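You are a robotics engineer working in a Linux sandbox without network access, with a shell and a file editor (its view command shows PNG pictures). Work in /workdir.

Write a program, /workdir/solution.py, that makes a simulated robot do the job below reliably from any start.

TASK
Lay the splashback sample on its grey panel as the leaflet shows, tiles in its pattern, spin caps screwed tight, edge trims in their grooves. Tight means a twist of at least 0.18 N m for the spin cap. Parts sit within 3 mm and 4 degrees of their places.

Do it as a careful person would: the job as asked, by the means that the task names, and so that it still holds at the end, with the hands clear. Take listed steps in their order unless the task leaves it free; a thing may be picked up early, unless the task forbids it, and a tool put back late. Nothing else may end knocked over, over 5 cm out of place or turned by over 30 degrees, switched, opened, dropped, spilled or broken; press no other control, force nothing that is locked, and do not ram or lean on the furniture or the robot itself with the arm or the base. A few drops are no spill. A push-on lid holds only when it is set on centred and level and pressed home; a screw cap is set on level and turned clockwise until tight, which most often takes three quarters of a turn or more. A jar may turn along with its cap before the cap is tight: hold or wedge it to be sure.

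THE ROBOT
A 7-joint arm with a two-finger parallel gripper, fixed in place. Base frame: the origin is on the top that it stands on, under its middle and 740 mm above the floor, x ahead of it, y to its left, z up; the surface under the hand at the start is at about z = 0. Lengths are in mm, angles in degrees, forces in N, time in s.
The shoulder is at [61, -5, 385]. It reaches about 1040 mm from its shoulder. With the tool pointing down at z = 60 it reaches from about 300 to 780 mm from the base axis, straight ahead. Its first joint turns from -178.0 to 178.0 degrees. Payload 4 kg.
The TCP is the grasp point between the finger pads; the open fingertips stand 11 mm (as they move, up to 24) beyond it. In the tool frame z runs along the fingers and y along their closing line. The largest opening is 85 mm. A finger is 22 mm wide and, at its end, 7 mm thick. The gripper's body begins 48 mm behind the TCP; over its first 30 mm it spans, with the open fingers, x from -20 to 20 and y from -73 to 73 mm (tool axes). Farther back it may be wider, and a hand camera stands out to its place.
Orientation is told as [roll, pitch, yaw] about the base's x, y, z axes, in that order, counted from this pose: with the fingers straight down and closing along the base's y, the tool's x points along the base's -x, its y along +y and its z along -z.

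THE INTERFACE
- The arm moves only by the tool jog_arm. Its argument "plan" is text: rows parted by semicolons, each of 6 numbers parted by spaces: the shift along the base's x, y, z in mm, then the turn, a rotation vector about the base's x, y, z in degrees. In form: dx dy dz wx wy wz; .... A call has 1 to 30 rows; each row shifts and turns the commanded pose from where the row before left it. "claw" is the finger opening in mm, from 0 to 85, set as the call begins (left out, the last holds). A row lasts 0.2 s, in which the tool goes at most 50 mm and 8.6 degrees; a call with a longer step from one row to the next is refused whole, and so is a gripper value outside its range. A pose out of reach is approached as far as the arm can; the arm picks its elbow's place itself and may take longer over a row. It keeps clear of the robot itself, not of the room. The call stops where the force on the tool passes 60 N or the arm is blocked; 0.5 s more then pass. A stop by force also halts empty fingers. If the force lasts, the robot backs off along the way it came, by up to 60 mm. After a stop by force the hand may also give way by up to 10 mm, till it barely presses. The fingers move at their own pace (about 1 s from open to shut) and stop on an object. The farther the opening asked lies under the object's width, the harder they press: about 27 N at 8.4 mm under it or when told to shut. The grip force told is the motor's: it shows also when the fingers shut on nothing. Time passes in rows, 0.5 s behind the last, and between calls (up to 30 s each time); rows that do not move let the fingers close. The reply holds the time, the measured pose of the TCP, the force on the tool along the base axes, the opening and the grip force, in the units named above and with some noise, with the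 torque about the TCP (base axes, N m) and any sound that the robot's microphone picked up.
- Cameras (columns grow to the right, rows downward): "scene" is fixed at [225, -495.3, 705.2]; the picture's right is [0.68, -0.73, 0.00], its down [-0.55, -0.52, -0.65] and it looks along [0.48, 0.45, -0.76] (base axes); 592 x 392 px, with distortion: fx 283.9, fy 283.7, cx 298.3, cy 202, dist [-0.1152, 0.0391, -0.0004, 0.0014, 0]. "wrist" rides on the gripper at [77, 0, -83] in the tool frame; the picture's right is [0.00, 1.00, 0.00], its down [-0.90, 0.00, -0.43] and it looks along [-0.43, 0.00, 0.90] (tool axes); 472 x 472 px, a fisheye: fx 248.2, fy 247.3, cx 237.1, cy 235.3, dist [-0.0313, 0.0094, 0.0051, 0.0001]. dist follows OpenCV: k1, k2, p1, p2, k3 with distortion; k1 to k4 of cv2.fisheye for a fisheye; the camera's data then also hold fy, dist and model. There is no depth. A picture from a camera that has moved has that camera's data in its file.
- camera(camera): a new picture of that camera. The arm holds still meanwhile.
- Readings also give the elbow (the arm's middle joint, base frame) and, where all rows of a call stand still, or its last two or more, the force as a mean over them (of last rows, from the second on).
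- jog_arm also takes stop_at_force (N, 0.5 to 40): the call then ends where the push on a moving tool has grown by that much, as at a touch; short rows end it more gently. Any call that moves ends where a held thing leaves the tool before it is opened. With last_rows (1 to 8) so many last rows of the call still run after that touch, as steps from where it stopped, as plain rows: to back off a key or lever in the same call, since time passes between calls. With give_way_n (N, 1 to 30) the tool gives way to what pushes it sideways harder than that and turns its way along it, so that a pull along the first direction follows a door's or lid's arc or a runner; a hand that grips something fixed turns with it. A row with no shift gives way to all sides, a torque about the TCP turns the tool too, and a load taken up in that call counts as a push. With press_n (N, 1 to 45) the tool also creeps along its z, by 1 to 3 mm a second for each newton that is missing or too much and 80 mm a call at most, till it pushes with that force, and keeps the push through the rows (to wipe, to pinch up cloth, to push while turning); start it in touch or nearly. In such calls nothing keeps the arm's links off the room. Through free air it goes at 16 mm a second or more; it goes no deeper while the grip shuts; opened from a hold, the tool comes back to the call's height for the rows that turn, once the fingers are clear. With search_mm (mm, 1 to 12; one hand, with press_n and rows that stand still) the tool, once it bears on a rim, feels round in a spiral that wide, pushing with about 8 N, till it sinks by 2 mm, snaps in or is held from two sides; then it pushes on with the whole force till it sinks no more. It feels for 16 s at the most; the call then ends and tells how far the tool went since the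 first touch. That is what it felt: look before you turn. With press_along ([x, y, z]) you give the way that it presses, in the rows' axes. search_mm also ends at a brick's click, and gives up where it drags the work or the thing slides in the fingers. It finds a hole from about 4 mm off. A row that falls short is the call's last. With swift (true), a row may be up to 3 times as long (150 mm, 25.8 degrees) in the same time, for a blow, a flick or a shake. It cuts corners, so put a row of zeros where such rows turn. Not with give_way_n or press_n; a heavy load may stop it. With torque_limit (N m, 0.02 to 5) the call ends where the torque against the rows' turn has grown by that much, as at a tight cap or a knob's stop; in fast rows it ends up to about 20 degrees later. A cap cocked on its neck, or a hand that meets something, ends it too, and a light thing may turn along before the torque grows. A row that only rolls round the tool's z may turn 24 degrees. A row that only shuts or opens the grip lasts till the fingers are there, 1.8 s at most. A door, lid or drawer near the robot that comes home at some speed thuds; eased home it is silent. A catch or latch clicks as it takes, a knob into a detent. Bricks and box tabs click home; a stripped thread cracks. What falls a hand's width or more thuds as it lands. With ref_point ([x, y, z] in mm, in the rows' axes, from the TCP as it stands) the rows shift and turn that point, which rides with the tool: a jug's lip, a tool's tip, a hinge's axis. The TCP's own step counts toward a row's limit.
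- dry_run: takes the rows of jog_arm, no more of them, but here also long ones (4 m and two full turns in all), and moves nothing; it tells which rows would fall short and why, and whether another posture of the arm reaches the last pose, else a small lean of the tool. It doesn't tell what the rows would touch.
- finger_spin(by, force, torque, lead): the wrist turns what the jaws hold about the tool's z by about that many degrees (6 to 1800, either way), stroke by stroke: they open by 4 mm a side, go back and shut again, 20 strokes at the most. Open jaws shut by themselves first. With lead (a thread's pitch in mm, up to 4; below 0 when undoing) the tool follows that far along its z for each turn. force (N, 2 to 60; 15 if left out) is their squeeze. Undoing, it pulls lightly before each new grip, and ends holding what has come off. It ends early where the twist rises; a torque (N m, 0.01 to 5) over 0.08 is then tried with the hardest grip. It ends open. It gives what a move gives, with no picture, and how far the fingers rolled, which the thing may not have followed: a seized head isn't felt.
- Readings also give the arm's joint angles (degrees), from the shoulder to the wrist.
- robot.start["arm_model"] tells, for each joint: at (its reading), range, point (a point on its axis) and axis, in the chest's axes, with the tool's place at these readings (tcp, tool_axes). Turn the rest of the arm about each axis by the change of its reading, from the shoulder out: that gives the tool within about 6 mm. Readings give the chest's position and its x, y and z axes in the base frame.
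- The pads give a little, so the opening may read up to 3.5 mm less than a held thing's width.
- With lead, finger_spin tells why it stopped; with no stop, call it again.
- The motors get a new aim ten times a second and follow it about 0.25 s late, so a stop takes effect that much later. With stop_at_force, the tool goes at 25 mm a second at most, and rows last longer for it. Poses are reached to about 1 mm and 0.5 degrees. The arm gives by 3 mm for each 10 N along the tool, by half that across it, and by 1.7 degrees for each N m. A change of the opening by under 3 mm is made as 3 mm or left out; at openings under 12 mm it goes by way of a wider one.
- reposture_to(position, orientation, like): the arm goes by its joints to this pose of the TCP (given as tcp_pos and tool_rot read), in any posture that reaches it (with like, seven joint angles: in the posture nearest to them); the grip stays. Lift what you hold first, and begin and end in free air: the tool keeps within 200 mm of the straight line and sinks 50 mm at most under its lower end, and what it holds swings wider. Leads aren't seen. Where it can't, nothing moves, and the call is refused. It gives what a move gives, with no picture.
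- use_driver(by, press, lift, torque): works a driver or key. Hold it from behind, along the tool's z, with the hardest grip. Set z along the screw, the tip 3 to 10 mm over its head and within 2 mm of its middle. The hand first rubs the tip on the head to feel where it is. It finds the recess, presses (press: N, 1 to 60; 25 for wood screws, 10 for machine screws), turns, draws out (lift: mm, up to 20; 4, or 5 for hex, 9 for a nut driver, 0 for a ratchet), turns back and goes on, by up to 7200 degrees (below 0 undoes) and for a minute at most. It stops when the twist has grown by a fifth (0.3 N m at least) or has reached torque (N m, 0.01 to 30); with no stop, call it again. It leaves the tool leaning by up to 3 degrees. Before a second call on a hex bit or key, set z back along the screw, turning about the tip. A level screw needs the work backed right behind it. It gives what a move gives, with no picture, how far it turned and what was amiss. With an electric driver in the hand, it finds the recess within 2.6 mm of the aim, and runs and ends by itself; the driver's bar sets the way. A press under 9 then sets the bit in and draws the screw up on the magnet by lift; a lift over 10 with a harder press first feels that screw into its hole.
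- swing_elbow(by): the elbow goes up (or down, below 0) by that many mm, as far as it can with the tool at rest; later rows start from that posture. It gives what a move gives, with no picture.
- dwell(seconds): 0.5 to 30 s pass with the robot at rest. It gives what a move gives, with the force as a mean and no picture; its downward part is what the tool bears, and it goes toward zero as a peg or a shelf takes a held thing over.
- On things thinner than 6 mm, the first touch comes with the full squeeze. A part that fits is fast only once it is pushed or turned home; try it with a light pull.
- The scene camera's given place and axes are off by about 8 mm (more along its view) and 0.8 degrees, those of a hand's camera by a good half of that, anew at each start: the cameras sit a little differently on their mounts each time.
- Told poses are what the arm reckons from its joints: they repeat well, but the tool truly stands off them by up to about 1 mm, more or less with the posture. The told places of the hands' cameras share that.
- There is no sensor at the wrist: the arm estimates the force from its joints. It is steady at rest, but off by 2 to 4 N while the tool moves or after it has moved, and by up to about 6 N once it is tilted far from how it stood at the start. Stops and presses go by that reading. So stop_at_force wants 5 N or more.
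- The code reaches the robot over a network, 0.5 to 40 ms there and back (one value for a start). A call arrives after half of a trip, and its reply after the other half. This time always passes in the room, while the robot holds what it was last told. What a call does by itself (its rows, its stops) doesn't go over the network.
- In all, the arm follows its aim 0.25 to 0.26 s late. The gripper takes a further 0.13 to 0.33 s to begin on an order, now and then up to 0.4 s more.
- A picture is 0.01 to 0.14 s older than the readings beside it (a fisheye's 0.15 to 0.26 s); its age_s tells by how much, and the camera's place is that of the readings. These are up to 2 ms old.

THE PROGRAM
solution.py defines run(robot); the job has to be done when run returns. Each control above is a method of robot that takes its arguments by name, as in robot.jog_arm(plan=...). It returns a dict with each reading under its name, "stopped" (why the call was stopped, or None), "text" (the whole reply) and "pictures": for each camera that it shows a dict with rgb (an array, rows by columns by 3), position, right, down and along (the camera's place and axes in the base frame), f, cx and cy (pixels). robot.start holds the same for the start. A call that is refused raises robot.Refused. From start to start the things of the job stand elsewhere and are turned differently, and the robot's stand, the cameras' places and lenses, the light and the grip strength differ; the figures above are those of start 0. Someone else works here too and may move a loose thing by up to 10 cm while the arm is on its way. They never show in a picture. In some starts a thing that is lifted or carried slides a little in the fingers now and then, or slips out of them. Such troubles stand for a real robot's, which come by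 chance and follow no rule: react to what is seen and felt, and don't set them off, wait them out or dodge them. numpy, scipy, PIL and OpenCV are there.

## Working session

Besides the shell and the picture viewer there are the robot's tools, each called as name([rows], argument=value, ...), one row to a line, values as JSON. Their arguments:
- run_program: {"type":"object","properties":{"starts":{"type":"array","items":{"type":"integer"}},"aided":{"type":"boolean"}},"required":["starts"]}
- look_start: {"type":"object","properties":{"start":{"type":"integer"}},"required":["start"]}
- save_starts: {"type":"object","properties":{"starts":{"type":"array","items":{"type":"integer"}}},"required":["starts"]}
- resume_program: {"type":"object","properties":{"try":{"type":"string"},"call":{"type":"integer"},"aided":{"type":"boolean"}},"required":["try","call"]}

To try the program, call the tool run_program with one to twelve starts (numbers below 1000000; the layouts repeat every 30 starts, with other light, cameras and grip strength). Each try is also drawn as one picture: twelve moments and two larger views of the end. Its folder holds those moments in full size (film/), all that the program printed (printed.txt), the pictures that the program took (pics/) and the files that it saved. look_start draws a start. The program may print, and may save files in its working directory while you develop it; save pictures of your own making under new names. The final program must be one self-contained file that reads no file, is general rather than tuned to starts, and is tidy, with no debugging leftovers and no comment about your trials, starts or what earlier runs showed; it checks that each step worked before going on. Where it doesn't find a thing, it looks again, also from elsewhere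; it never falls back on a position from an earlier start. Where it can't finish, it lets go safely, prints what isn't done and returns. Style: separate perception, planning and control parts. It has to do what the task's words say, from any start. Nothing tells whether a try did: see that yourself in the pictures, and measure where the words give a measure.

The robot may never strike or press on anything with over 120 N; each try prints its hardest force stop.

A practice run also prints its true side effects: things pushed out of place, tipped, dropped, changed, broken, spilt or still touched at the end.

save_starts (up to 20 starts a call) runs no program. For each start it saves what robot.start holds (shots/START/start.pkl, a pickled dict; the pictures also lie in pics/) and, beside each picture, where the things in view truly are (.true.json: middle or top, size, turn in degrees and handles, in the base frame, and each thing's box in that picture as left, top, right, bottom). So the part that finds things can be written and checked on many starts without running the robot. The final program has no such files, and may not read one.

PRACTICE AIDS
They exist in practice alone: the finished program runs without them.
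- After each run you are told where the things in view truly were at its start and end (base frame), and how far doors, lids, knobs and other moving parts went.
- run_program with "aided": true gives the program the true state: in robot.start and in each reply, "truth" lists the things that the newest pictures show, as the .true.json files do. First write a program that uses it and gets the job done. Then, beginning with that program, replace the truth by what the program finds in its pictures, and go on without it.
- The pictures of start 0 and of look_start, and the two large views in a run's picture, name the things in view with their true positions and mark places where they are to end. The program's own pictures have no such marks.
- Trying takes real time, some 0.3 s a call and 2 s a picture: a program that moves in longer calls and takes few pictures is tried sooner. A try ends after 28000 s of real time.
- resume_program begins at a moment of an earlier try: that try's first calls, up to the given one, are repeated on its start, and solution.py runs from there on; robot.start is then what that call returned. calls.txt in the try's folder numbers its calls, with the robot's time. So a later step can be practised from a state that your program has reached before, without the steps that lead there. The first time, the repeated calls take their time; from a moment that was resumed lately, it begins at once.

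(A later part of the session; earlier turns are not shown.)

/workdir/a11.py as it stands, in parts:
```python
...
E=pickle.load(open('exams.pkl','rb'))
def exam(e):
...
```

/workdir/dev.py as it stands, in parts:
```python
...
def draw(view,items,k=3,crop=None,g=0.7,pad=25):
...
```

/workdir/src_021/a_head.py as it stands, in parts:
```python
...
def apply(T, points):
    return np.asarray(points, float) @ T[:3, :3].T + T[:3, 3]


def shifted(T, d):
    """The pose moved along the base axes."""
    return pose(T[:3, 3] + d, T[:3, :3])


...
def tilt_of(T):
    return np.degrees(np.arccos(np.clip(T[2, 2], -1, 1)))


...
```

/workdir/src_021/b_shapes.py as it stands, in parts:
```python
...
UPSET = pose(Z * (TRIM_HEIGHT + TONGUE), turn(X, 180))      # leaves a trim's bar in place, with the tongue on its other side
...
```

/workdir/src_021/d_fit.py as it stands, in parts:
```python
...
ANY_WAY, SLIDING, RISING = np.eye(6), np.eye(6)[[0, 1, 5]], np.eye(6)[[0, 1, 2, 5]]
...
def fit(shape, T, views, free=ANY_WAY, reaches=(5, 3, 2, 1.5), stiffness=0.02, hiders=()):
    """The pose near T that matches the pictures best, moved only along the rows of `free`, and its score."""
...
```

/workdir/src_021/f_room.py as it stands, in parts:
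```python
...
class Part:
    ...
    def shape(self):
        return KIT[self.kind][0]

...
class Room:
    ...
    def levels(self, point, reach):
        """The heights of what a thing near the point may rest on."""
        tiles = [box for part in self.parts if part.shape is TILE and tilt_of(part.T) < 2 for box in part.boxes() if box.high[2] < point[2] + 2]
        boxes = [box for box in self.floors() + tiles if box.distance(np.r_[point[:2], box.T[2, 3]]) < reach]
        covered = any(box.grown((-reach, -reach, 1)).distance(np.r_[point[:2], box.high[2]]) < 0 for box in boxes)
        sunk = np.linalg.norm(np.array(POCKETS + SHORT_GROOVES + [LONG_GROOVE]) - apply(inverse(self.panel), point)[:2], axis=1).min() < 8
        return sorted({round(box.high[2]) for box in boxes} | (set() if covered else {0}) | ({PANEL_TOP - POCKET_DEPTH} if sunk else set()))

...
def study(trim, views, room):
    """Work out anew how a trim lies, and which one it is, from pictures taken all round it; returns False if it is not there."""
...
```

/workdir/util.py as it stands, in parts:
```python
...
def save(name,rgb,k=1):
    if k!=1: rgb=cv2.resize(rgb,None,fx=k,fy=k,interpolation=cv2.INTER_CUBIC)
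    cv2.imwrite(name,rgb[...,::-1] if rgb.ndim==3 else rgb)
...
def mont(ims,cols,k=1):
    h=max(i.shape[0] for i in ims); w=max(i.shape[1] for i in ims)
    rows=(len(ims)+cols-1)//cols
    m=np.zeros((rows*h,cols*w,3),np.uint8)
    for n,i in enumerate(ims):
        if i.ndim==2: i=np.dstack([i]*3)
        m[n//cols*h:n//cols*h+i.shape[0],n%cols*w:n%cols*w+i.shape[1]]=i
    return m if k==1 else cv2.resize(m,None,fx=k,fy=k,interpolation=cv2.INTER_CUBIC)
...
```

```bash
cd /workdir && cat src/p_arm.py src/l_route.py; cat a11.py; cat dev.py; cat tr.sh
```

```text
# ========================================================================= control

class Trouble(Exception):
    """A step did not go as planned."""


class Arm:
    """The robot's controls. `aim` is the commanded pose, to which the rows of a jog add.

    `part` is what the hand holds and `grasp` how; every move checks that it is still there.
    """

    def __init__(self, robot, router):
        self.robot, self.router, self.state = robot, router, robot.start
        self.aim, self.optics = self.tool, Optics()
        self.part = self.grasp = None
        self.came_from = self.tool[:3, 3]

    @property
    def tool(self):
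        return pose(self.state["tcp_pos"], Rotation.from_euler("xyz", self.state["tool_rot"], degrees=True).as_matrix() @ TOOL_DOWN)

    @property
    def joints(self):
        return np.array(self.state["joint angles"], float)

    @property
    def gap(self):
        return float(np.clip(self.state["finger_gap"], 0, 85))

    @property
    def body(self):
        """Points on the hand and on what it holds, in the tool frame."""
        hand = hand_points(round(self.gap), 11.0)
        return np.r_[hand, apply(inverse(self.grasp.H), self.part.shape.points[::3])] if self.part else hand

    def command(self, name, **arguments):
        """Run a control; returns why it was stopped, or None."""
        self.came_from = self.tool[:3, 3]
        self.state = getattr(self.robot, name)(**arguments)
        if self.state["stopped"]:
            self.aim = self.tool
        if self.part and self.gap < self.grasp.width - 4:
            self.router.room.forget(self.part)
            self.part = None
            raise Trouble("the part slipped out of the fingers")
        return self.state["stopped"]

    def follow(self, poses, step=20.0, turn_step=6.0, **options):
        """Move through the poses in straight lines, by at most so much a row; returns why it was stopped, or None."""
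        rows = []
        for a, b in zip([self.aim] + poses, poses):
            distance, angle = apart(a, b)
            count = int(max(distance / step, angle / turn_step) + 0.999) or 1
            rows += [(difference(a, b) / count, between(a, b, (k + 1) / count)) for k in range(count)]
        for first in range(0, len(rows), 30):
            batch = rows[first:first + 30]
            self.aim = batch[-1][1]
            stopped = self.command("jog_arm", plan=";".join(" ".join("%.3f" % v for v in row) for row, _ in batch), **options)
            if stopped:
                return stopped
        return None

    def move(self, *poses, step=15.0):
        if self.follow(list(poses), step):
            raise Trouble("the hand was stopped")

    def home_in(self, T):
        """Come down to the pose T, always by the same way, so that the joints' lag can be made up for."""
        aim = T
        for _ in range(4):
            self.move(nudged(aim, np.array([2, 2, 7, 0, 0, 1.0])), shifted(aim, Z * 5), aim, step=4.0)
            error = difference(self.tool, T)
            if np.linalg.norm(error[:2]) < 0.25 and abs(error[5]) < 0.15:
                return
            aim = nudged(aim, error)

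    def feel(self, way, force=7.0, step=3.0):
        """Move along the way; returns whether the tool met something. A stop counts if a second push gets no farther."""
        end, stopped_at = shifted(self.aim, way), None
        while self.follow([end], step, stop_at_force=force):
            if stopped_at is not None and apart(stopped_at, self.tool)[0] < 2:
                return True
            stopped_at = self.tool
        return False

    def wiggle_in(self):
        """Press down and feel round in a spiral till the held part sinks; then take the pressure off."""
        self.command("jog_arm", plan="0 0 0 0 0 0;0 0 0 0 0 0", press_n=12.0, search_mm=3.0, press_along=[0, 0, -1])
        self.aim = self.tool

    def wipe(self, shift):
        """Move by the level shift while pressing down."""
        self.follow([self.aim] * 4 + [shifted(self.aim, shift)], 4.0, press_n=10.0, press_along=[0, 0, -1])
        self.aim = self.tool

    def grip(self, gap):
        self.follow([self.aim], claw=float(np.clip(gap, 0, 85)))

    def let_go(self, gap):
        self.part = None
        self.grip(gap)

    def leg(self, a, b, halvings=3):
        """Go by the joints from posture a to b; returns why it was stopped, or None. A leg that is refused is halved, and in the end jogged."""
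        before, T = self.aim, self.router.kinematics.forward(b[None])[0][0]
        angles = Rotation.from_matrix(T[:3, :3] @ TOOL_DOWN).as_euler("xyz", degrees=True)
        try:
            self.aim = T
            return self.command("reposture_to", position=T[:3, 3].tolist(), orientation=angles.tolist(), like=b.tolist())
        except self.robot.Refused:
            self.aim, middle = before, (a + b) / 2
        if halvings and np.abs(b - a).max() > 6:
            return self.leg(a, middle, halvings - 1) or self.leg(middle, b, halvings - 1)
        return self.follow([T], 10.0)

    def travel(self, postures):
        """Go by the joints to the first of the postures to which there is a clear way."""
        for goal in itertools.islice(postures, 5):
            route = self.router.route(self.joints, goal, self.body)
            if route is not None and not any(self.leg(a, b) for a, b in zip([self.joints] + route, route)):
                return
            self.router.kinematics.shunned.append(goal)
            if route is not None:
                raise Trouble("the arm was stopped on its way")
        raise Trouble("there is no clear way")

    def look(self):
        self.command("dwell", seconds=0.5)
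        return View(self.robot.camera(camera="wrist")["pictures"]["wrist"], self.tool, round(self.gap), self.optics)

    def look_at(self, point, height, yaws=None):
        self.travel(self.router.viewpoints(np.array(point, float), height, self.joints, self.body, yaws))
        return self.look()


@functools.lru_cache(None)
def hand_points(gap, step):
    boxes = hand_boxes(gap)
    return np.concatenate([box.surface(step if box.high[2] > -15 else 2.5 * step) for box in boxes])


ARM_RADIUS = 65.0
JOINT_COST = np.array([1, 1, 1.5, 1, 1.5, 1.5, 0.7]) / 200


class Router:
    """Finds postures for tool poses, and ways between them that keep clear of the room."""

    def __init__(self, kinematics, room):
        self.kinematics, self.room = kinematics, room

    def options(self, tools, near):
        """For each tool pose its cheapest posture, coming from the joint angles `near`, and the cost."""
        q, strain = self.kinematics.postures(tools)
        cost = strain + np.abs(q - near) @ JOINT_COST
        pick = np.arange(len(q)), cost.argmin(1)
        return q[pick], cost[pick]

    def clearances(self, q, body):
        """For each row of joint angles, the clearance of the arm and of the points `body` on its tool."""
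        obstacles, tall = self.room.obstacles(), self.room.tall_things()
        for tool, link in zip(self.kinematics.forward(q)[0], self.kinematics.links(q)):
            yield min(clearance(apply(tool, body), obstacles), clearance(link, tall, 100) - ARM_RADIUS)

    def _clear(self, way, body):
        """Whether the way keeps its distance from all things; near its ends it may be as close as the ends are."""
        q = np.concatenate([np.linspace(a, b, int(np.abs(b - a).max() / 3) + 2) for a, b in zip(way, way[1:])])
        first, last = self.clearances(q[[0, -1]], body)
        steps = np.arange(len(q))
        gain = 2 * np.maximum(steps - 1.5, 0)
        needed = np.minimum(18, np.minimum(first - 2 + gain, last - 2 + gain[::-1]))
        order = np.argsort(steps % 4, kind="stable")
        return all(gap >= least for gap, least in zip(self.clearances(q[order], body), needed[order]))

    def _via(self, q, body, level, radius=None):
        """A posture near q with the body above the level, and the tool upright at that distance from the base if one is given; as a list."""
        T = self.kinematics.forward(q[None])[0][0]
        if radius:
            T = pointing_down(unit(T[:3, 3] * (1, 1, 0)) * radius + Z * T[2, 3], np.degrees(np.arctan2(-T[0, 1], T[1, 1])))
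        rise = max(0, level - apply(T, body)[:, 2].min())
        if not radius and rise < 3:
            return [q]
        found, cost = self.options(shifted(T, Z * rise), q)
        return [found[0]] if np.isfinite(cost[0]) else []

    def _exit(self, q, body):
        """The postures that lead from q to where the hand is free to rise: out from under the robot's foot plate, if need be."""
        T = self.kinematics.forward(q[None])[0][0]
        steps = [turn(Z, a) @ unit(T[:3, 3] * (1, 1, 0)) * d for d in (35, 70, 110) for a in (0, 40, -40, 80, -80)]
        found, cost = self.options(np.array([shifted(T, step + Z * 4) for step in steps]), q)
        ways = [[q]] + [[q, out] for out in found[np.isfinite(cost)]]
        return next((way for way in ways if self._clear(way + (self._via(way[-1], body, 180) or way[-1:]), body)), [q])

    def _ways(self, a, b, body):
        """Ways from a to b, the low ones first: what slips from the fingers there does not fall far."""
        yield [a, b]
        leave, arrive = self._exit(a, body), self._exit(b, body)[::-1]
        a, b = leave[-1], arrive[0]
        for level in (55, 84, 105, 135, 200, 290, 370):
            up, down = self._via(a, body, level), self._via(b, body, level)
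            for shares, radii in (((), [None]), ((0.33, 0.67), [None]), ((0.5,), (480, 400, 340)), ((0.25,), (480, 400)),
                                  ((0.2, 0.7), (400, 340)), ((0, 1), [400]), ((0, 0.5, 1), (400, 340, 480))):
                for radius in radii:
                    yield leave + up + [q for share in shares for q in self._via(a + (b - a) * share, body, level, radius)] + down + arrive

    def route(self, a, b, body):
        """Postures that lead from a to b in short legs, or None."""
        for way in self._ways(a, b, body):
            if self._clear(way, body):
                legs = [(p, q) for p, q in zip(way, way[1:]) if np.abs(q - p).max() > 0.01]
                return [stop for p, q in legs for stop in np.linspace(p, q, int(np.abs(q - p)[:6].max() / 70) + 2)[1:]]
        return None

    def viewpoints(self, point, height, near, body, yaws=None):
        """Postures that put the camera about `height` over the point, with the tool near one of the yaws; the best first."""
        outward = unit((point - self.kinematics.shoulder) * (1, 1, 0))
        tools, penalty = [], []
        for turned, rise, out, lean in itertools.product(range(-150, 181, 30), (0, 50, 110), (0, 70, -70, 150), (0, 20)):
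            yaw = turned + (yaws[0] if yaws else 0)
            R = turn(np.cross(Z, outward), lean) @ turn(Z, yaw) @ TOOL_DOWN
            tools.append(pose(point + Z * (height + rise) + outward * out - R @ CAMERA, R))
            off = min(abs((yaw - wanted + 180) % 360 - 180) for wanted in yaws or [yaw])
            penalty.append(rise / 35 + abs(out) / 50 + lean / 12 + off / 25)
        q, cost = self.options(np.array(tools), near)
        cost += penalty
        return (q[k] for k in np.argsort(cost) if np.isfinite(cost[k]) and next(self.clearances(q[k, None], body)) >= 22)
from dev import *
E=pickle.load(open('exams.pkl','rb'))
def exam(e):
    S=e['S']; r=Room(); r.panel,r.leaflet,r.unexplored=S['panel'],S['leaflet'],0.0; r.trays=list(zip((TILE_TRAY,PARTS_TRAY),S['trays']))
    o=Optics(); o.mount,o.grey=S['mount'],S['grey']; V=[mkview(l,o) for l in e['log']]
    slots=slots_for({(i,j):'green' for i in (-1,0,1) for j in (-1,0,1)})
    for k,T,sc,sl in S['parts']:
        if 'trim' not in k or sl:
            p=Part(k,T,sc); p.slot=next((x for x in slots if x.name==sl),None); p.doubtful=False; r.parts.append(p)
    d=V[2].pose[:3,3]-V[0].pose[:3,3]; yaw=np.degrees(np.arctan2(d[1],d[0]))
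    cand=[(k,T) for k,T,sc,sl in S['parts'] if k==e['kind'] and np.linalg.norm(apply(T,KIT[k][0].middle)-e['middle'])<30]
    if cand: T=cand[0][1]
    else:
        sl=min([x for x in slots if x.kind==e['kind']],key=lambda x:np.linalg.norm((r.panel@x.local)[:3,3]-e['middle']))
        T=r.panel@sl.local if np.linalg.norm((r.panel@sl.local)[:2,3]-e['middle'][:2])<20 else flat_pose(*e['middle'][:2],e['middle'][2]-12.5,yaw)
    p=Part(e['kind'],T,0.5); p.doubtful=False; r.parts.append(p)
    return r,p,V
if __name__=='__main__':
  for k,e in E.items():
    if not e['ok']: continue
    r,p,V=exam(e); ok=study(p,V,r)
    if not ok: print(k,'NO'); continue
    row=[]
    for dz in (-7.5,-5,-2.5,0,2.5,5,7.5):
        G=shifted(p.T,Z*dz); row.append(np.mean([fit(p.shape.ends,G,[v],SLIDING,(3,2,1.5),np.array([.3,.3,30]))[1] for v in V[1::2]]))
    print(k[1:],e['kind'][0],'z %.1f t%.0f'%(p.middle[2],tilt_of(p.T)),np.array(row),np.argmax(row)-3,e['true'][:32],flush=True)
import glob,pickle,json,time,sys
from util import rd,save,mont,bright,grid,cam,Cam,load
exec(''.join(open(f).read() for f in sorted(glob.glob('/workdir/src/[a-w]_*.py'))))
np.set_printoptions(precision=2,suppress=True,linewidth=170)
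def toolT(s): return pose(s['tcp_pos'],Rotation.from_euler('xyz',s['tool_rot'],degrees=True).as_matrix()@TOOL_DOWN)
def mkview(l,o): return View(l['pic'],toolT(l['state']),round(min(85,l['state']['finger_gap'])),o)
NOM=pose([77.2,0,-83.1],np.array([[0,1,0],[-0.9027,0,-0.4303],[-0.4303,0,0.9027]]).T)
def fview(path,gap=85,mount=np.eye(4)):
    d=json.load(open(path+'.json')); d['rgb']=rd(path+'.png'); o=Optics(); o.mount=mount; v=View(d,np.eye(4),gap,o); return View(d,v.told@inverse(NOM),gap,o)
def draw(view,items,k=3,crop=None,g=0.7,pad=25):
    im=cv2.resize(bright(view.rgb.astype(np.uint8),g),None,fx=k,fy=k,interpolation=cv2.INTER_CUBIC); allp=[]
    for shape,T in items:
        e=shape.visible(inverse(T)[:3,:3]@view.pose[:3,3]+inverse(T)[:3,3]); p=view.project(apply(T,e[:,0])); allp.append(p)
        for u in (p+0.5)*k-0.5:
            if 0<=u[0]<im.shape[1]-1 and 0<=u[1]<im.shape[0]-1: im[int(round(u[1])),int(round(u[0]))]=(0,255,0) if k<5 else (0,255,0); cv2.circle(im,(int(round(u[0])),int(round(u[1]))),1 if k>4 else 0,(0,255,0),-1)
    if crop:
        c=(np.mean([allp[0].min(0),allp[0].max(0)],0)*k).astype(int) if len(allp[0]) else np.array([236*k]*2); h=crop*k//2
        im=cv2.copyMakeBorder(im,h,h,h,h,0); c=np.clip(c,0,472*k-1); im=im[c[1]:c[1]+2*h,c[0]:c[0]+2*h]
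    return im
def ortho(view,T,x,y,res):
    a,b=np.meshgrid(np.arange(x[0],x[1],res),np.arange(y[1],y[0],-res))
    return np.clip(cv2.remap(view.rgb,view.project(apply(T,np.stack([a,b,0*a],-1))).astype(np.float32),None,cv2.INTER_CUBIC),0,255).astype(np.uint8)
def getrun(s,run=None):
    d=sorted(glob.glob(f'/workdir/runs/{run or "*"}_start{s}/log.pkl'))[-1]; R=pickle.load(open(d,'rb'))
    o=R['optics']=Optics(); o.mount=R.get('mount',np.eye(4)); R['views']=[mkview(l,o) for l in R['log']]
    for v,l in zip(R['views'],R['log']): v.tag=l['tag']
    if 'grey' in R: o.grey=R['grey']
    elif 'panel' in R: o.grey=chroma(shade([v for v in R['views'] if v.tag=='cal'],apply(R['panel'],lattice(range(-140,141,10),range(-70,71,10),[0]))))
    return R
def truth(s):
    out={}
    for c in ('scene','wrist'):
        for t in json.load(open(f'/workdir/shots/{s%30}/pics/000_{c}.true.json'))['things']: out[(t['name'],tuple(t['centre']))]=t
    return list(out.values())
def mosaic(V,T,x,y,res):
    a,b=np.meshgrid(np.arange(x[0],x[1],res),np.arange(y[1],y[0],-res)); P=apply(T,np.stack([a,b,0*a],-1)); out=np.zeros(a.shape+(3,),np.uint8); best=np.full(a.shape,1e9)
    for v in V:
        px=v.project(P).astype(np.float32); d=np.linalg.norm(P-v.pose[:3,3],axis=-1)+1e6*(cv2.remap(v.clear,px,None,cv2.INTER_LINEAR)<0.99); m=d<best; best[m]=d[m]
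        out[m]=np.clip(cv2.remap(v.rgb,px,None,cv2.INTER_CUBIC),0,255)[m]
    return out
def jobat(run,s,key):
    R=pickle.load(open(f'/workdir/runs/{run}_start{s}/log.pkl','rb')); S=R['snaps'][key] if key is not None else R
    st=pickle.load(open(f'/workdir/shots/{int(s)%30}/start.pkl','rb'))
    class P: start=st
    job=Job(P()); r=job.room; r.panel,r.leaflet,r.unexplored=S['panel'],S['leaflet'],0.0; r.trays=list(zip((TILE_TRAY,PARTS_TRAY),S['trays']))
    job.slots=slots_for({(-1, -1): 'green', (-1, 0): 'cream', (-1, 1): 'blue', (0, -1): 'cream', (0, 0): 'blue', (0, 1): 'green', (1, -1): 'blue', (1, 0): 'green', (1, 1): 'cream'})
    job.arm.optics.mount,job.arm.optics.grey=S['mount'],S['grey']
    for k,T,sc,sl in S['parts']:
        p=Part(k,T,sc); p.slot=next((x for x in job.slots if x.name==sl),None); r.parts.append(p)
    job.log=R['log']; job.view=lambda i: mkview(R['log'][i],job.arm.optics)
    return job
def trace(*a): print('#',*[('%.2f'%x if isinstance(x,(float,np.floating)) else x) for x in a])
#!/bin/bash
# tr.sh run start : the trace without moves
grep -h "^#\|REFUSED\|Error" /workdir/runs/$1_start$2/trace.txt | grep -v "${3:-^# sight\|^# panel\|^# truth}" | cut -c3-${4:-170}
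```

```bash
cd /workdir && cat src/d_fit.py && cat > a12.py <<'E'
from a11 import *
k=('021',199,181); e=E[k]; r,p,V=exam(e); print(e['true'],e['middle'],p.T[:3,3],tilt_of(p.T))
ok=study(p,V,r); print(ok,p.middle,tilt_of(p.T),p.score,r.levels(p.middle,12))
for T in (p.T,p.T@UPSET):
  for dz in (-5,-2.5,0,2.5,5):
    G=shifted(T,Z*dz); U=G if G[2,2]>0 else G@UPSET
    print('t%.0f'%tilt_of(G),apply(G,p.shape.middle),'ridge %.2f'%fit(p.shape.ridge,U,V,SLIDING,(2,1.5),20)[1],'ends',np.array([fit(p.shape.ends,G,[v],SLIDING,(3,2,1.5),np.array([.3,.3,30]))[1] for v in V]),'all %.2f'%fit(p.shape,G,V,SLIDING,(2,1.5))[1])
save('v/a12.png',mont([draw(v,[(p.shape,p.T)],2,crop=300) for v in V]+[draw(v,[],2)[170:770,170:770] for v in V],4))
E
python3 a12.py
```

```text
class Matches:
    """For one picture: where the edges of a shape were found, near where they were expected."""

    def __init__(self, view, shape, relative, reach, hiders=()):
        eye = inverse(relative)[:3, 3]
        edges = shape.visible(eye)
        for box in hiders:
            edges = edges[~box.hides(edges[:, 0], eye)]
        at, ahead, *sides = (view.pixels(apply(relative, edges[:, 0] + 0.2 * d)) for d in (0, edges[:, 1], edges[:, 4], edges[:, 5]))
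        normal = unit(ahead - at) @ [[0, 1], [-1, 0]]
        offsets = np.arange(-reach - 1, reach + 1.01, 0.5)
        keep = sample(view.clear, at[:, None] + normal[:, None] * np.array([-1.5, 1.5])[:, None]).min(1, initial=1) > 0.99 \
            if len(edges) else np.zeros(0, bool)
        self.view, self.points, self.normal, at = view, edges[keep, 0], normal[keep], at[keep]
        self.weight = self.found = self.strength = np.zeros(len(at))
        if not len(at):
            return
        along = self.normal @ [[0, 1], [-1, 0]]
        line = at[:, None] + self.normal[:, None] * offsets[:, None]
        profile = sum(sample(view.light, line + k * along[:, None]) for k in (-1, 0, 1))
        slope = (profile[:, 2:] - profile[:, :-2]) / (GAMMA * profile.mean(1, keepdims=True))
        grey = slope.mean(2)
        contrast = np.sqrt(grey ** 2 + 3 * np.sum((slope - grey[..., None]) ** 2, 2))
        brighter, inward = (np.sign(np.round(np.sum((side[keep] - at) * self.normal, 1), 6))[:, None] for side in sides)
        contrast *= grey * brighter >= 0
        left, mid, right = contrast[:, :-2], contrast[:, 1:-1], contrast[:, 2:]
        nearness = np.exp(-(offsets[2:-2] / reach) ** 2)
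        face = sample(view.tone, at + self.normal * inward * (reach + 4))
        inside = sample(view.tone, line[:, 2:-2] + (self.normal * inward)[:, None] * 2.2)
        alike = np.exp(-np.sum((inside - face[:, None]) ** 2, 2) * np.abs(inward) / 0.3 ** 2)
        merit = np.sqrt(mid) * nearness * alike * ((mid >= left) & (mid >= right) & (mid > 0.018) & (alike > 0.2))
        pick = np.arange(len(at)), merit.argmax(1)
        a, b, c = left[pick], mid[pick], right[pick]
        self.found = np.sum(at * self.normal, 1) + offsets[2:-2][pick[1]] + 0.25 * (a - c) / (a - 2 * b + c - 1e-9)
        self.strength = b * (merit[pick] > 0)
        self.weight = np.minimum(self.strength / 0.08, 1)

    def errors(self, relative):
        """How far, in pixels, each edge point lies off its match for this pose in the camera's frame."""
        return np.sum(self.view.pixels(apply(relative, self.points)) * self.normal, 1) - self.found


def adjust(shape, views, relatives, stiffness, reaches, hiders=()):
    """Find the numbers x for which the shape, at the camera-frame poses relatives(x), lies on its edges.

    `stiffness` holds each number near 0. Returns x, and the share of the edges that was found.
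    """
    x, steps = np.zeros(len(stiffness)), np.eye(len(stiffness)) * 0.05
    for reach in reaches:
        matches = [Matches(view, shape, T, reach, hiders) for view, T in zip(views, relatives(x))]
        weight = np.concatenate([m.weight for m in matches] + [[]])
        if np.count_nonzero(weight) < 8:
            return x, 0.0

        def errors(x):
            return np.concatenate([m.errors(T) for m, T in zip(matches, relatives(x))])

        error = errors(x)
        J = np.stack([errors(x + step) - error for step in steps], 1) / 0.05
        for _ in range(4):
            w = weight / (1 + (error / (0.15 + 0.15 * reach)) ** 2)
            step = -np.linalg.solve(J.T @ (J * w[:, None]) + np.diag(np.add(stiffness, 0.05)), J.T @ (w * error) + stiffness * x)
            x, error = x + step, error + J @ step
    return x, float(np.sum(weight * np.exp(-(error / 0.8) ** 2)) / (len(weight) + 15))


def nudged(T, x):
    """The pose shifted by x[:3] and turned about its own origin by x[3:], in base axes."""
    return pose(T[:3, 3] + x[:3], turn(x[3:6]) @ T[:3, :3])


ANY_WAY, SLIDING, RISING = np.eye(6), np.eye(6)[[0, 1, 5]], np.eye(6)[[0, 1, 2, 5]]
SURE = 0.30        # the score from which a fit counts as the thing


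def fit(shape, T, views, free=ANY_WAY, reaches=(5, 3, 2, 1.5), stiffness=0.02, hiders=()):
    """The pose near T that matches the pictures best, moved only along the rows of `free`, and its score."""
    cameras = [inverse(view.pose) for view in views]
    local = [box.moved(inverse(T)) for box in hiders]

    def relatives(x):
        moved = nudged(T, x @ free)
        return [camera @ moved for camera in cameras]

    x, score = adjust(shape, views, relatives, stiffness * np.ones(len(free)), reaches, local)
    return nudged(T, x @ free), score
T[304.0, -126.0, 21.0] y90 t0 [ 297.59 -128.89   21.5 ] [ 267.66 -119.86    3.22] 73.18676142483268
True [ 297.59 -128.89   21.5 ] 180.0 0.38992136790499476 [9]
t180 [ 297.59 -128.89   16.5 ] ridge 0.33 ends [0.18 0.52 0.55 0.22] all 0.27
t180 [ 297.59 -128.89   19.  ] ridge 0.45 ends [0.12 0.56 0.55 0.23] all 0.36
t180 [ 297.59 -128.89   21.5 ] ridge 0.43 ends [0.24 0.53 0.53 0.2 ] all 0.25
t180 [ 297.59 -128.89   24.  ] ridge 0.24 ends [0.24 0.24 0.3  0.21] all 0.19
t180 [ 297.59 -128.89   26.5 ] ridge 0.29 ends [0.23 0.2  0.24 0.22] all 0.18
t0 [ 297.59 -128.89   11.5 ] ridge 0.33 ends [0.18 0.52 0.55 0.22] all 0.26
t0 [ 297.59 -128.89   14.  ] ridge 0.45 ends [0.12 0.56 0.55 0.23] all 0.32
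t0 [ 297.59 -128.89   16.5 ] ridge 0.43 ends [0.24 0.53 0.54 0.2 ] all 0.22
t0 [ 297.59 -128.89   19.  ] ridge 0.24 ends [0.24 0.24 0.29 0.21] all 0.15
t0 [ 297.59 -128.89   21.5 ] ridge 0.29 ends [0.23 0.2  0.24 0.23] all 0.14
```

View /workdir/v/a12.png

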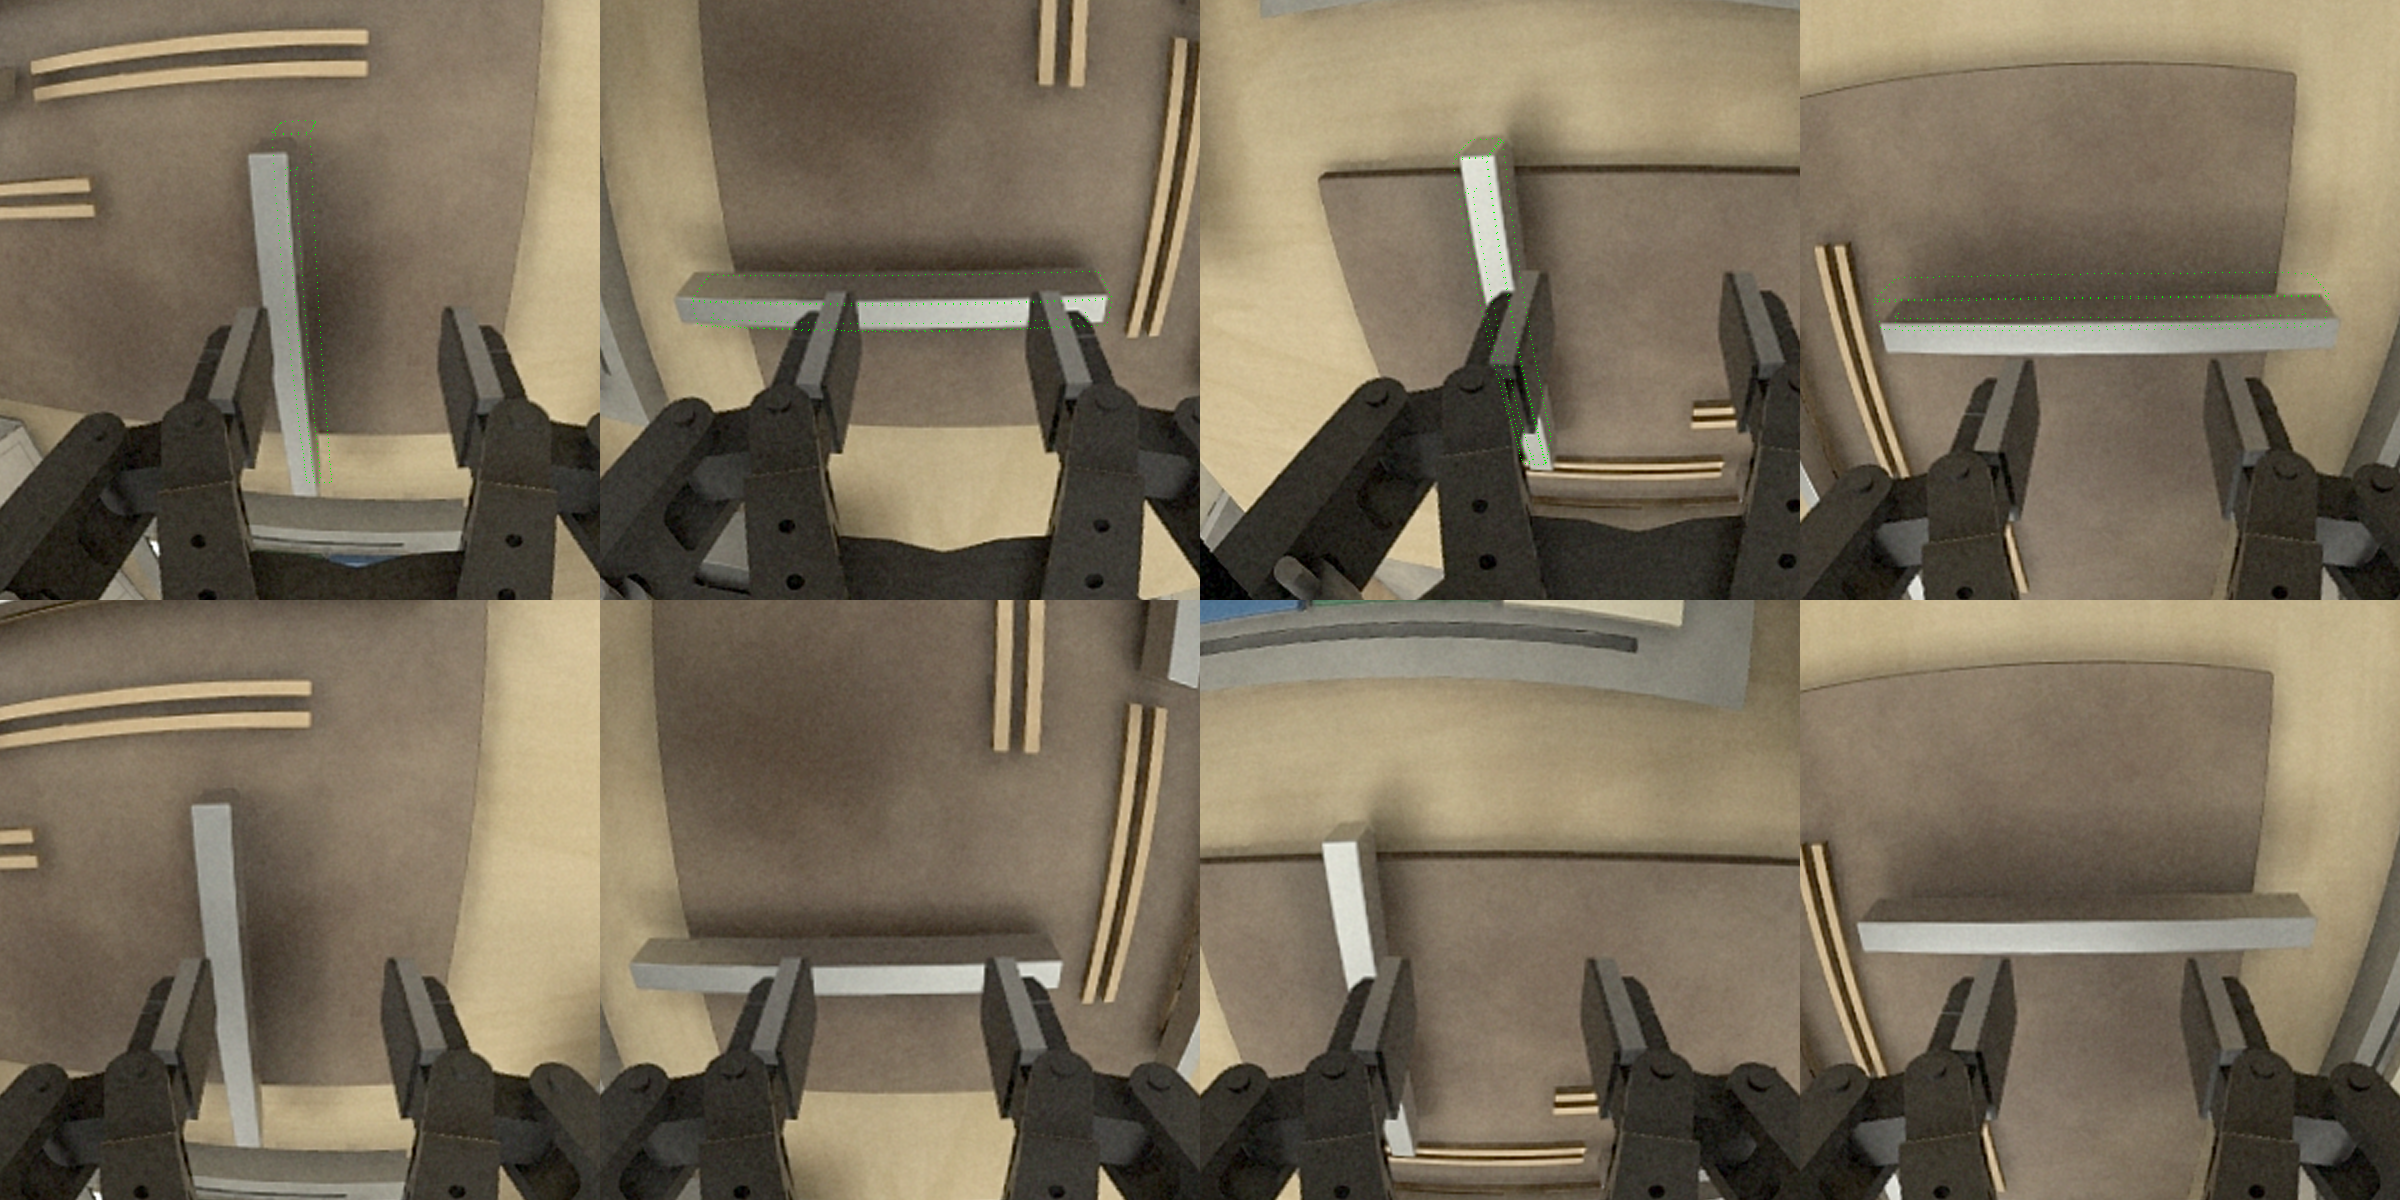

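```bash
cd /workdir && ./tr.sh 021 199 | sed -n '/right trim\|left trim/,$p' | head -70
```

```text
===== left trim 1153
plan 1.92 slot 0.00 0.00 12
pick short trim [ 478.86 -244.76   21.5 ] 0.00 0.53 [-0.54  0.3   0.   -0.    0.   -0.02] T[480.0, -245.0, 21.0] y-8 t0
touch [-0.37 -0.07 -0.05  0.01 -0.2   0.22] [349.32 342.09  24.  ] T[351.0, 342.0, 36.0] y-5 t0
lowered 2.90 2.90 [-16.55   1.2   -2.9    0.35   2.08   0.11]
slid True [-0.16  0.23  3.83  0.02 -2.7  -0.31]
lowered 0.10 0.10 [-0.25 -0.3  -0.1   0.1  -0.01  0.21]
inserted [ 0.17  0.37  0.1  -0.12  0.02 -0.1 ] T[350.0, 333.0, 32.0] y-4 t0
examined short trim True 0.56 [349.42 331.8   31.5 ] 0.00 T[350.0, 333.0, 32.0] y-4 t0
RESULT left trim 0.56 [ 0.57 -0.99  0.   -0.    0.    0.23] [349.42 331.8   31.5 ] T[350.0, 333.0, 32.0] y-4 t0
===== left trim 1209
===== right trim 1209
plan 27.10 park 44.00 46.00 12
pick short trim [ 300.41 -130.63   21.5 ] 180.00 0.39 [0. 0. 0. 0. 0. 0.] T[304.0, -126.0, 21.0] y90 t0
put down short trim [362.59 466.12  87.  ] T[363.0, 466.0, 110.0] y-129 t90
===== right trim 1236
plan 11.55 slot 58.00 32.00 12
pick short trim [362.19 465.42  87.  ] 90.00 0.39 [-0.41 -0.69  0.    0.    0.    0.  ] T[363.0, 466.0, 87.0] y59 t90
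TROUBLE the short trim cannot be put down as it is held
===== right trim 1258
put down short trim [362.42 441.17  87.  ] T[357.0, 442.0, 122.0] y177 t101
DOUBT long trim [-0. -0.  0.  0.  0.  0.]
examined long trim True 0.49 [422.62 166.56  31.5 ] 0.00 None
DOUBT left trim [ 0. -0.  0.  0.  0.  0.]
examined short trim True 0.55 [349.41 331.86  31.5 ] 0.00 T[350.0, 333.0, 32.0] y-4 t0
===== right trim 1322
plan 11.46 slot 58.00 32.00 12
pick short trim [363.31 440.59  87.  ] 90.00 0.39 [-0.01 -0.5   0.    0.    0.    0.  ] T[357.0, 441.0, 87.0] y67 t90
touch [ 2.93  0.55 -4.81 -0.11 -0.1   0.04] [323.97   3.04  24.  ] T[324.0, 3.0, 36.0] y175 t180
lowered 2.07 2.07 [-0.42 -0.62 -2.07  0.09  0.09 -0.07]
inserted [ 0.65  0.21  4.95 -0.01 -0.1   0.11] T[325.0, 13.0, 36.0] y176 t180
touch [-0.07  0.05 -0.18  0.13 -0.1   0.08] [324.13   3.38  24.  ] T[324.0, 3.0, 36.0] y175 t180
lowered 2.10 2.10 [-17.27   1.54  -2.1    0.15   1.79  -0.29]
slid False [-17.41  -1.02   4.62   0.    -1.9    0.29]
lowered 1.70 1.70 [17.23 -0.86 -1.7   0.08 -0.11 -0.34]
inserted [-17.19  -0.59   4.73  -0.11   0.09   0.29] T[308.0, 13.0, 36.0] y175 t180
touch [ 0.07  0.09 -0.41  0.02  0.01 -0.08] [324.83   3.87  24.  ] T[324.0, 4.0, 36.0] y175 t180
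lowered 1.40 1.40 [16.55 -1.95 -1.4  -0.03 -2.21  0.34]
slid False [17.12  1.25  5.38 -0.24  2.2  -0.18]
lowered 1.60 1.60 [-17.55   0.45  -1.6    0.16  -0.11   0.34]
inserted [17.36  0.96  5.02 -0.15  0.1  -0.1 ] T[342.0, 12.0, 36.0] y175 t180
touch [-0.2   0.14 -0.1  -0.26 -0.1   0.13] [324.59   4.75  24.  ] T[324.0, 4.0, 36.0] y175 t180
lowered 1.57 1.57 [-16.67   1.3   -1.57   0.69   1.95   0.17]
slid False [-17.63  -0.68   4.5   -0.53  -2.1   -0.17]
lowered 1.27 1.27 [17.73 -0.6  -1.27  0.6   0.05  0.11]
inserted [-17.5   -1.42   4.58  -0.57  -0.1   -0.07] T[307.0, 13.0, 36.0] y175 t180
touch [-1.44 -0.07 -1.34  0.13 -0.19  0.16] [326.31   4.28  24.  ] T[324.0, 4.0, 36.0] y175 t180
lowered 1.22 1.22 [16.44 -0.89 -1.22  0.03 -1.61  0.02]
slid False [19.    0.55  5.08 -0.16  1.6  -0.02]
lowered 1.12 1.12 [-17.96   1.11  -1.12   0.11   0.29  -0.02]
inserted [18.01  0.45  4.86 -0.11 -0.3   0.01] T[340.0, 12.0, 36.0] y175 t180
examined short trim True 0.46 [339.54  11.76  36.5 ] 180.00 T[340.0, 12.0, 36.0] y175 t180
RESULT right trim 0.46 [  15.14    0.76   30.   -180.      0.24    0.  ] [339.54  11.76  36.5 ] T[340.0, 12.0, 36.0] y175 t180
===== right trim 1447
examined short trim True 0.57 [338.43  11.96  36.5 ] 180.00 T[340.0, 12.0, 36.0] y175 t180
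shoved short trim [ -2.16 -24.91   0.  ] [0. 0. 0.] [(array([339.4,  11.9,  36.5]), 'T[340.0, 12.0, 36.0] y175 t180')]
===== right trim 1472
examined short trim True 0.55 [338.41  11.85  36.5 ] 180.00 T[340.0, 12.0, 36.0] y175 t180
examined short trim True 0.54 [338.73  11.93  36.5 ] 180.00 T[340.0, 12.0, 36.0] y175 t180
shoved short trim [-74.7    6.65   0.  ] [0. 0. 0.] [(array([258.6,  18.5,  36.5]), 'T[268.0, 18.0, 36.0] y175 t180')]
===== right trim 1513
examined short trim True 0.44 [268.17  17.33  36.5 ] 180.00 T[268.0, 18.0, 36.0] y175 t180
plan 29.21 park 44.00 46.00 12
pick short trim [266.54  17.45  36.5 ] 180.00 0.44 [-1.63  0.12  0.    0.    0.   -0.07] T[268.0, 18.0, 36.0] y175 t180
put down short trim [288.21 492.05  87.  ] T[288.0, 492.0, 116.0] y44 t90
===== right trim 1553
plan 12.53 slot 58.00 32.00 12
pick short trim [288.22 492.31  87.  ] 90.00 0.44 [0.   0.26 0.   0.   0.   0.  ] T[288.0, 493.0, 87.0] y16 t90
touch [ 0.59 -0.11  0.8   0.05  0.01  0.06] [323.03   2.72  24.  ] T[323.0, 3.0, 36.0] y175 t1
lowered 0.10 0.10 [ 0.08 -0.33 -0.1   0.4  -0.24 -0.09]
```

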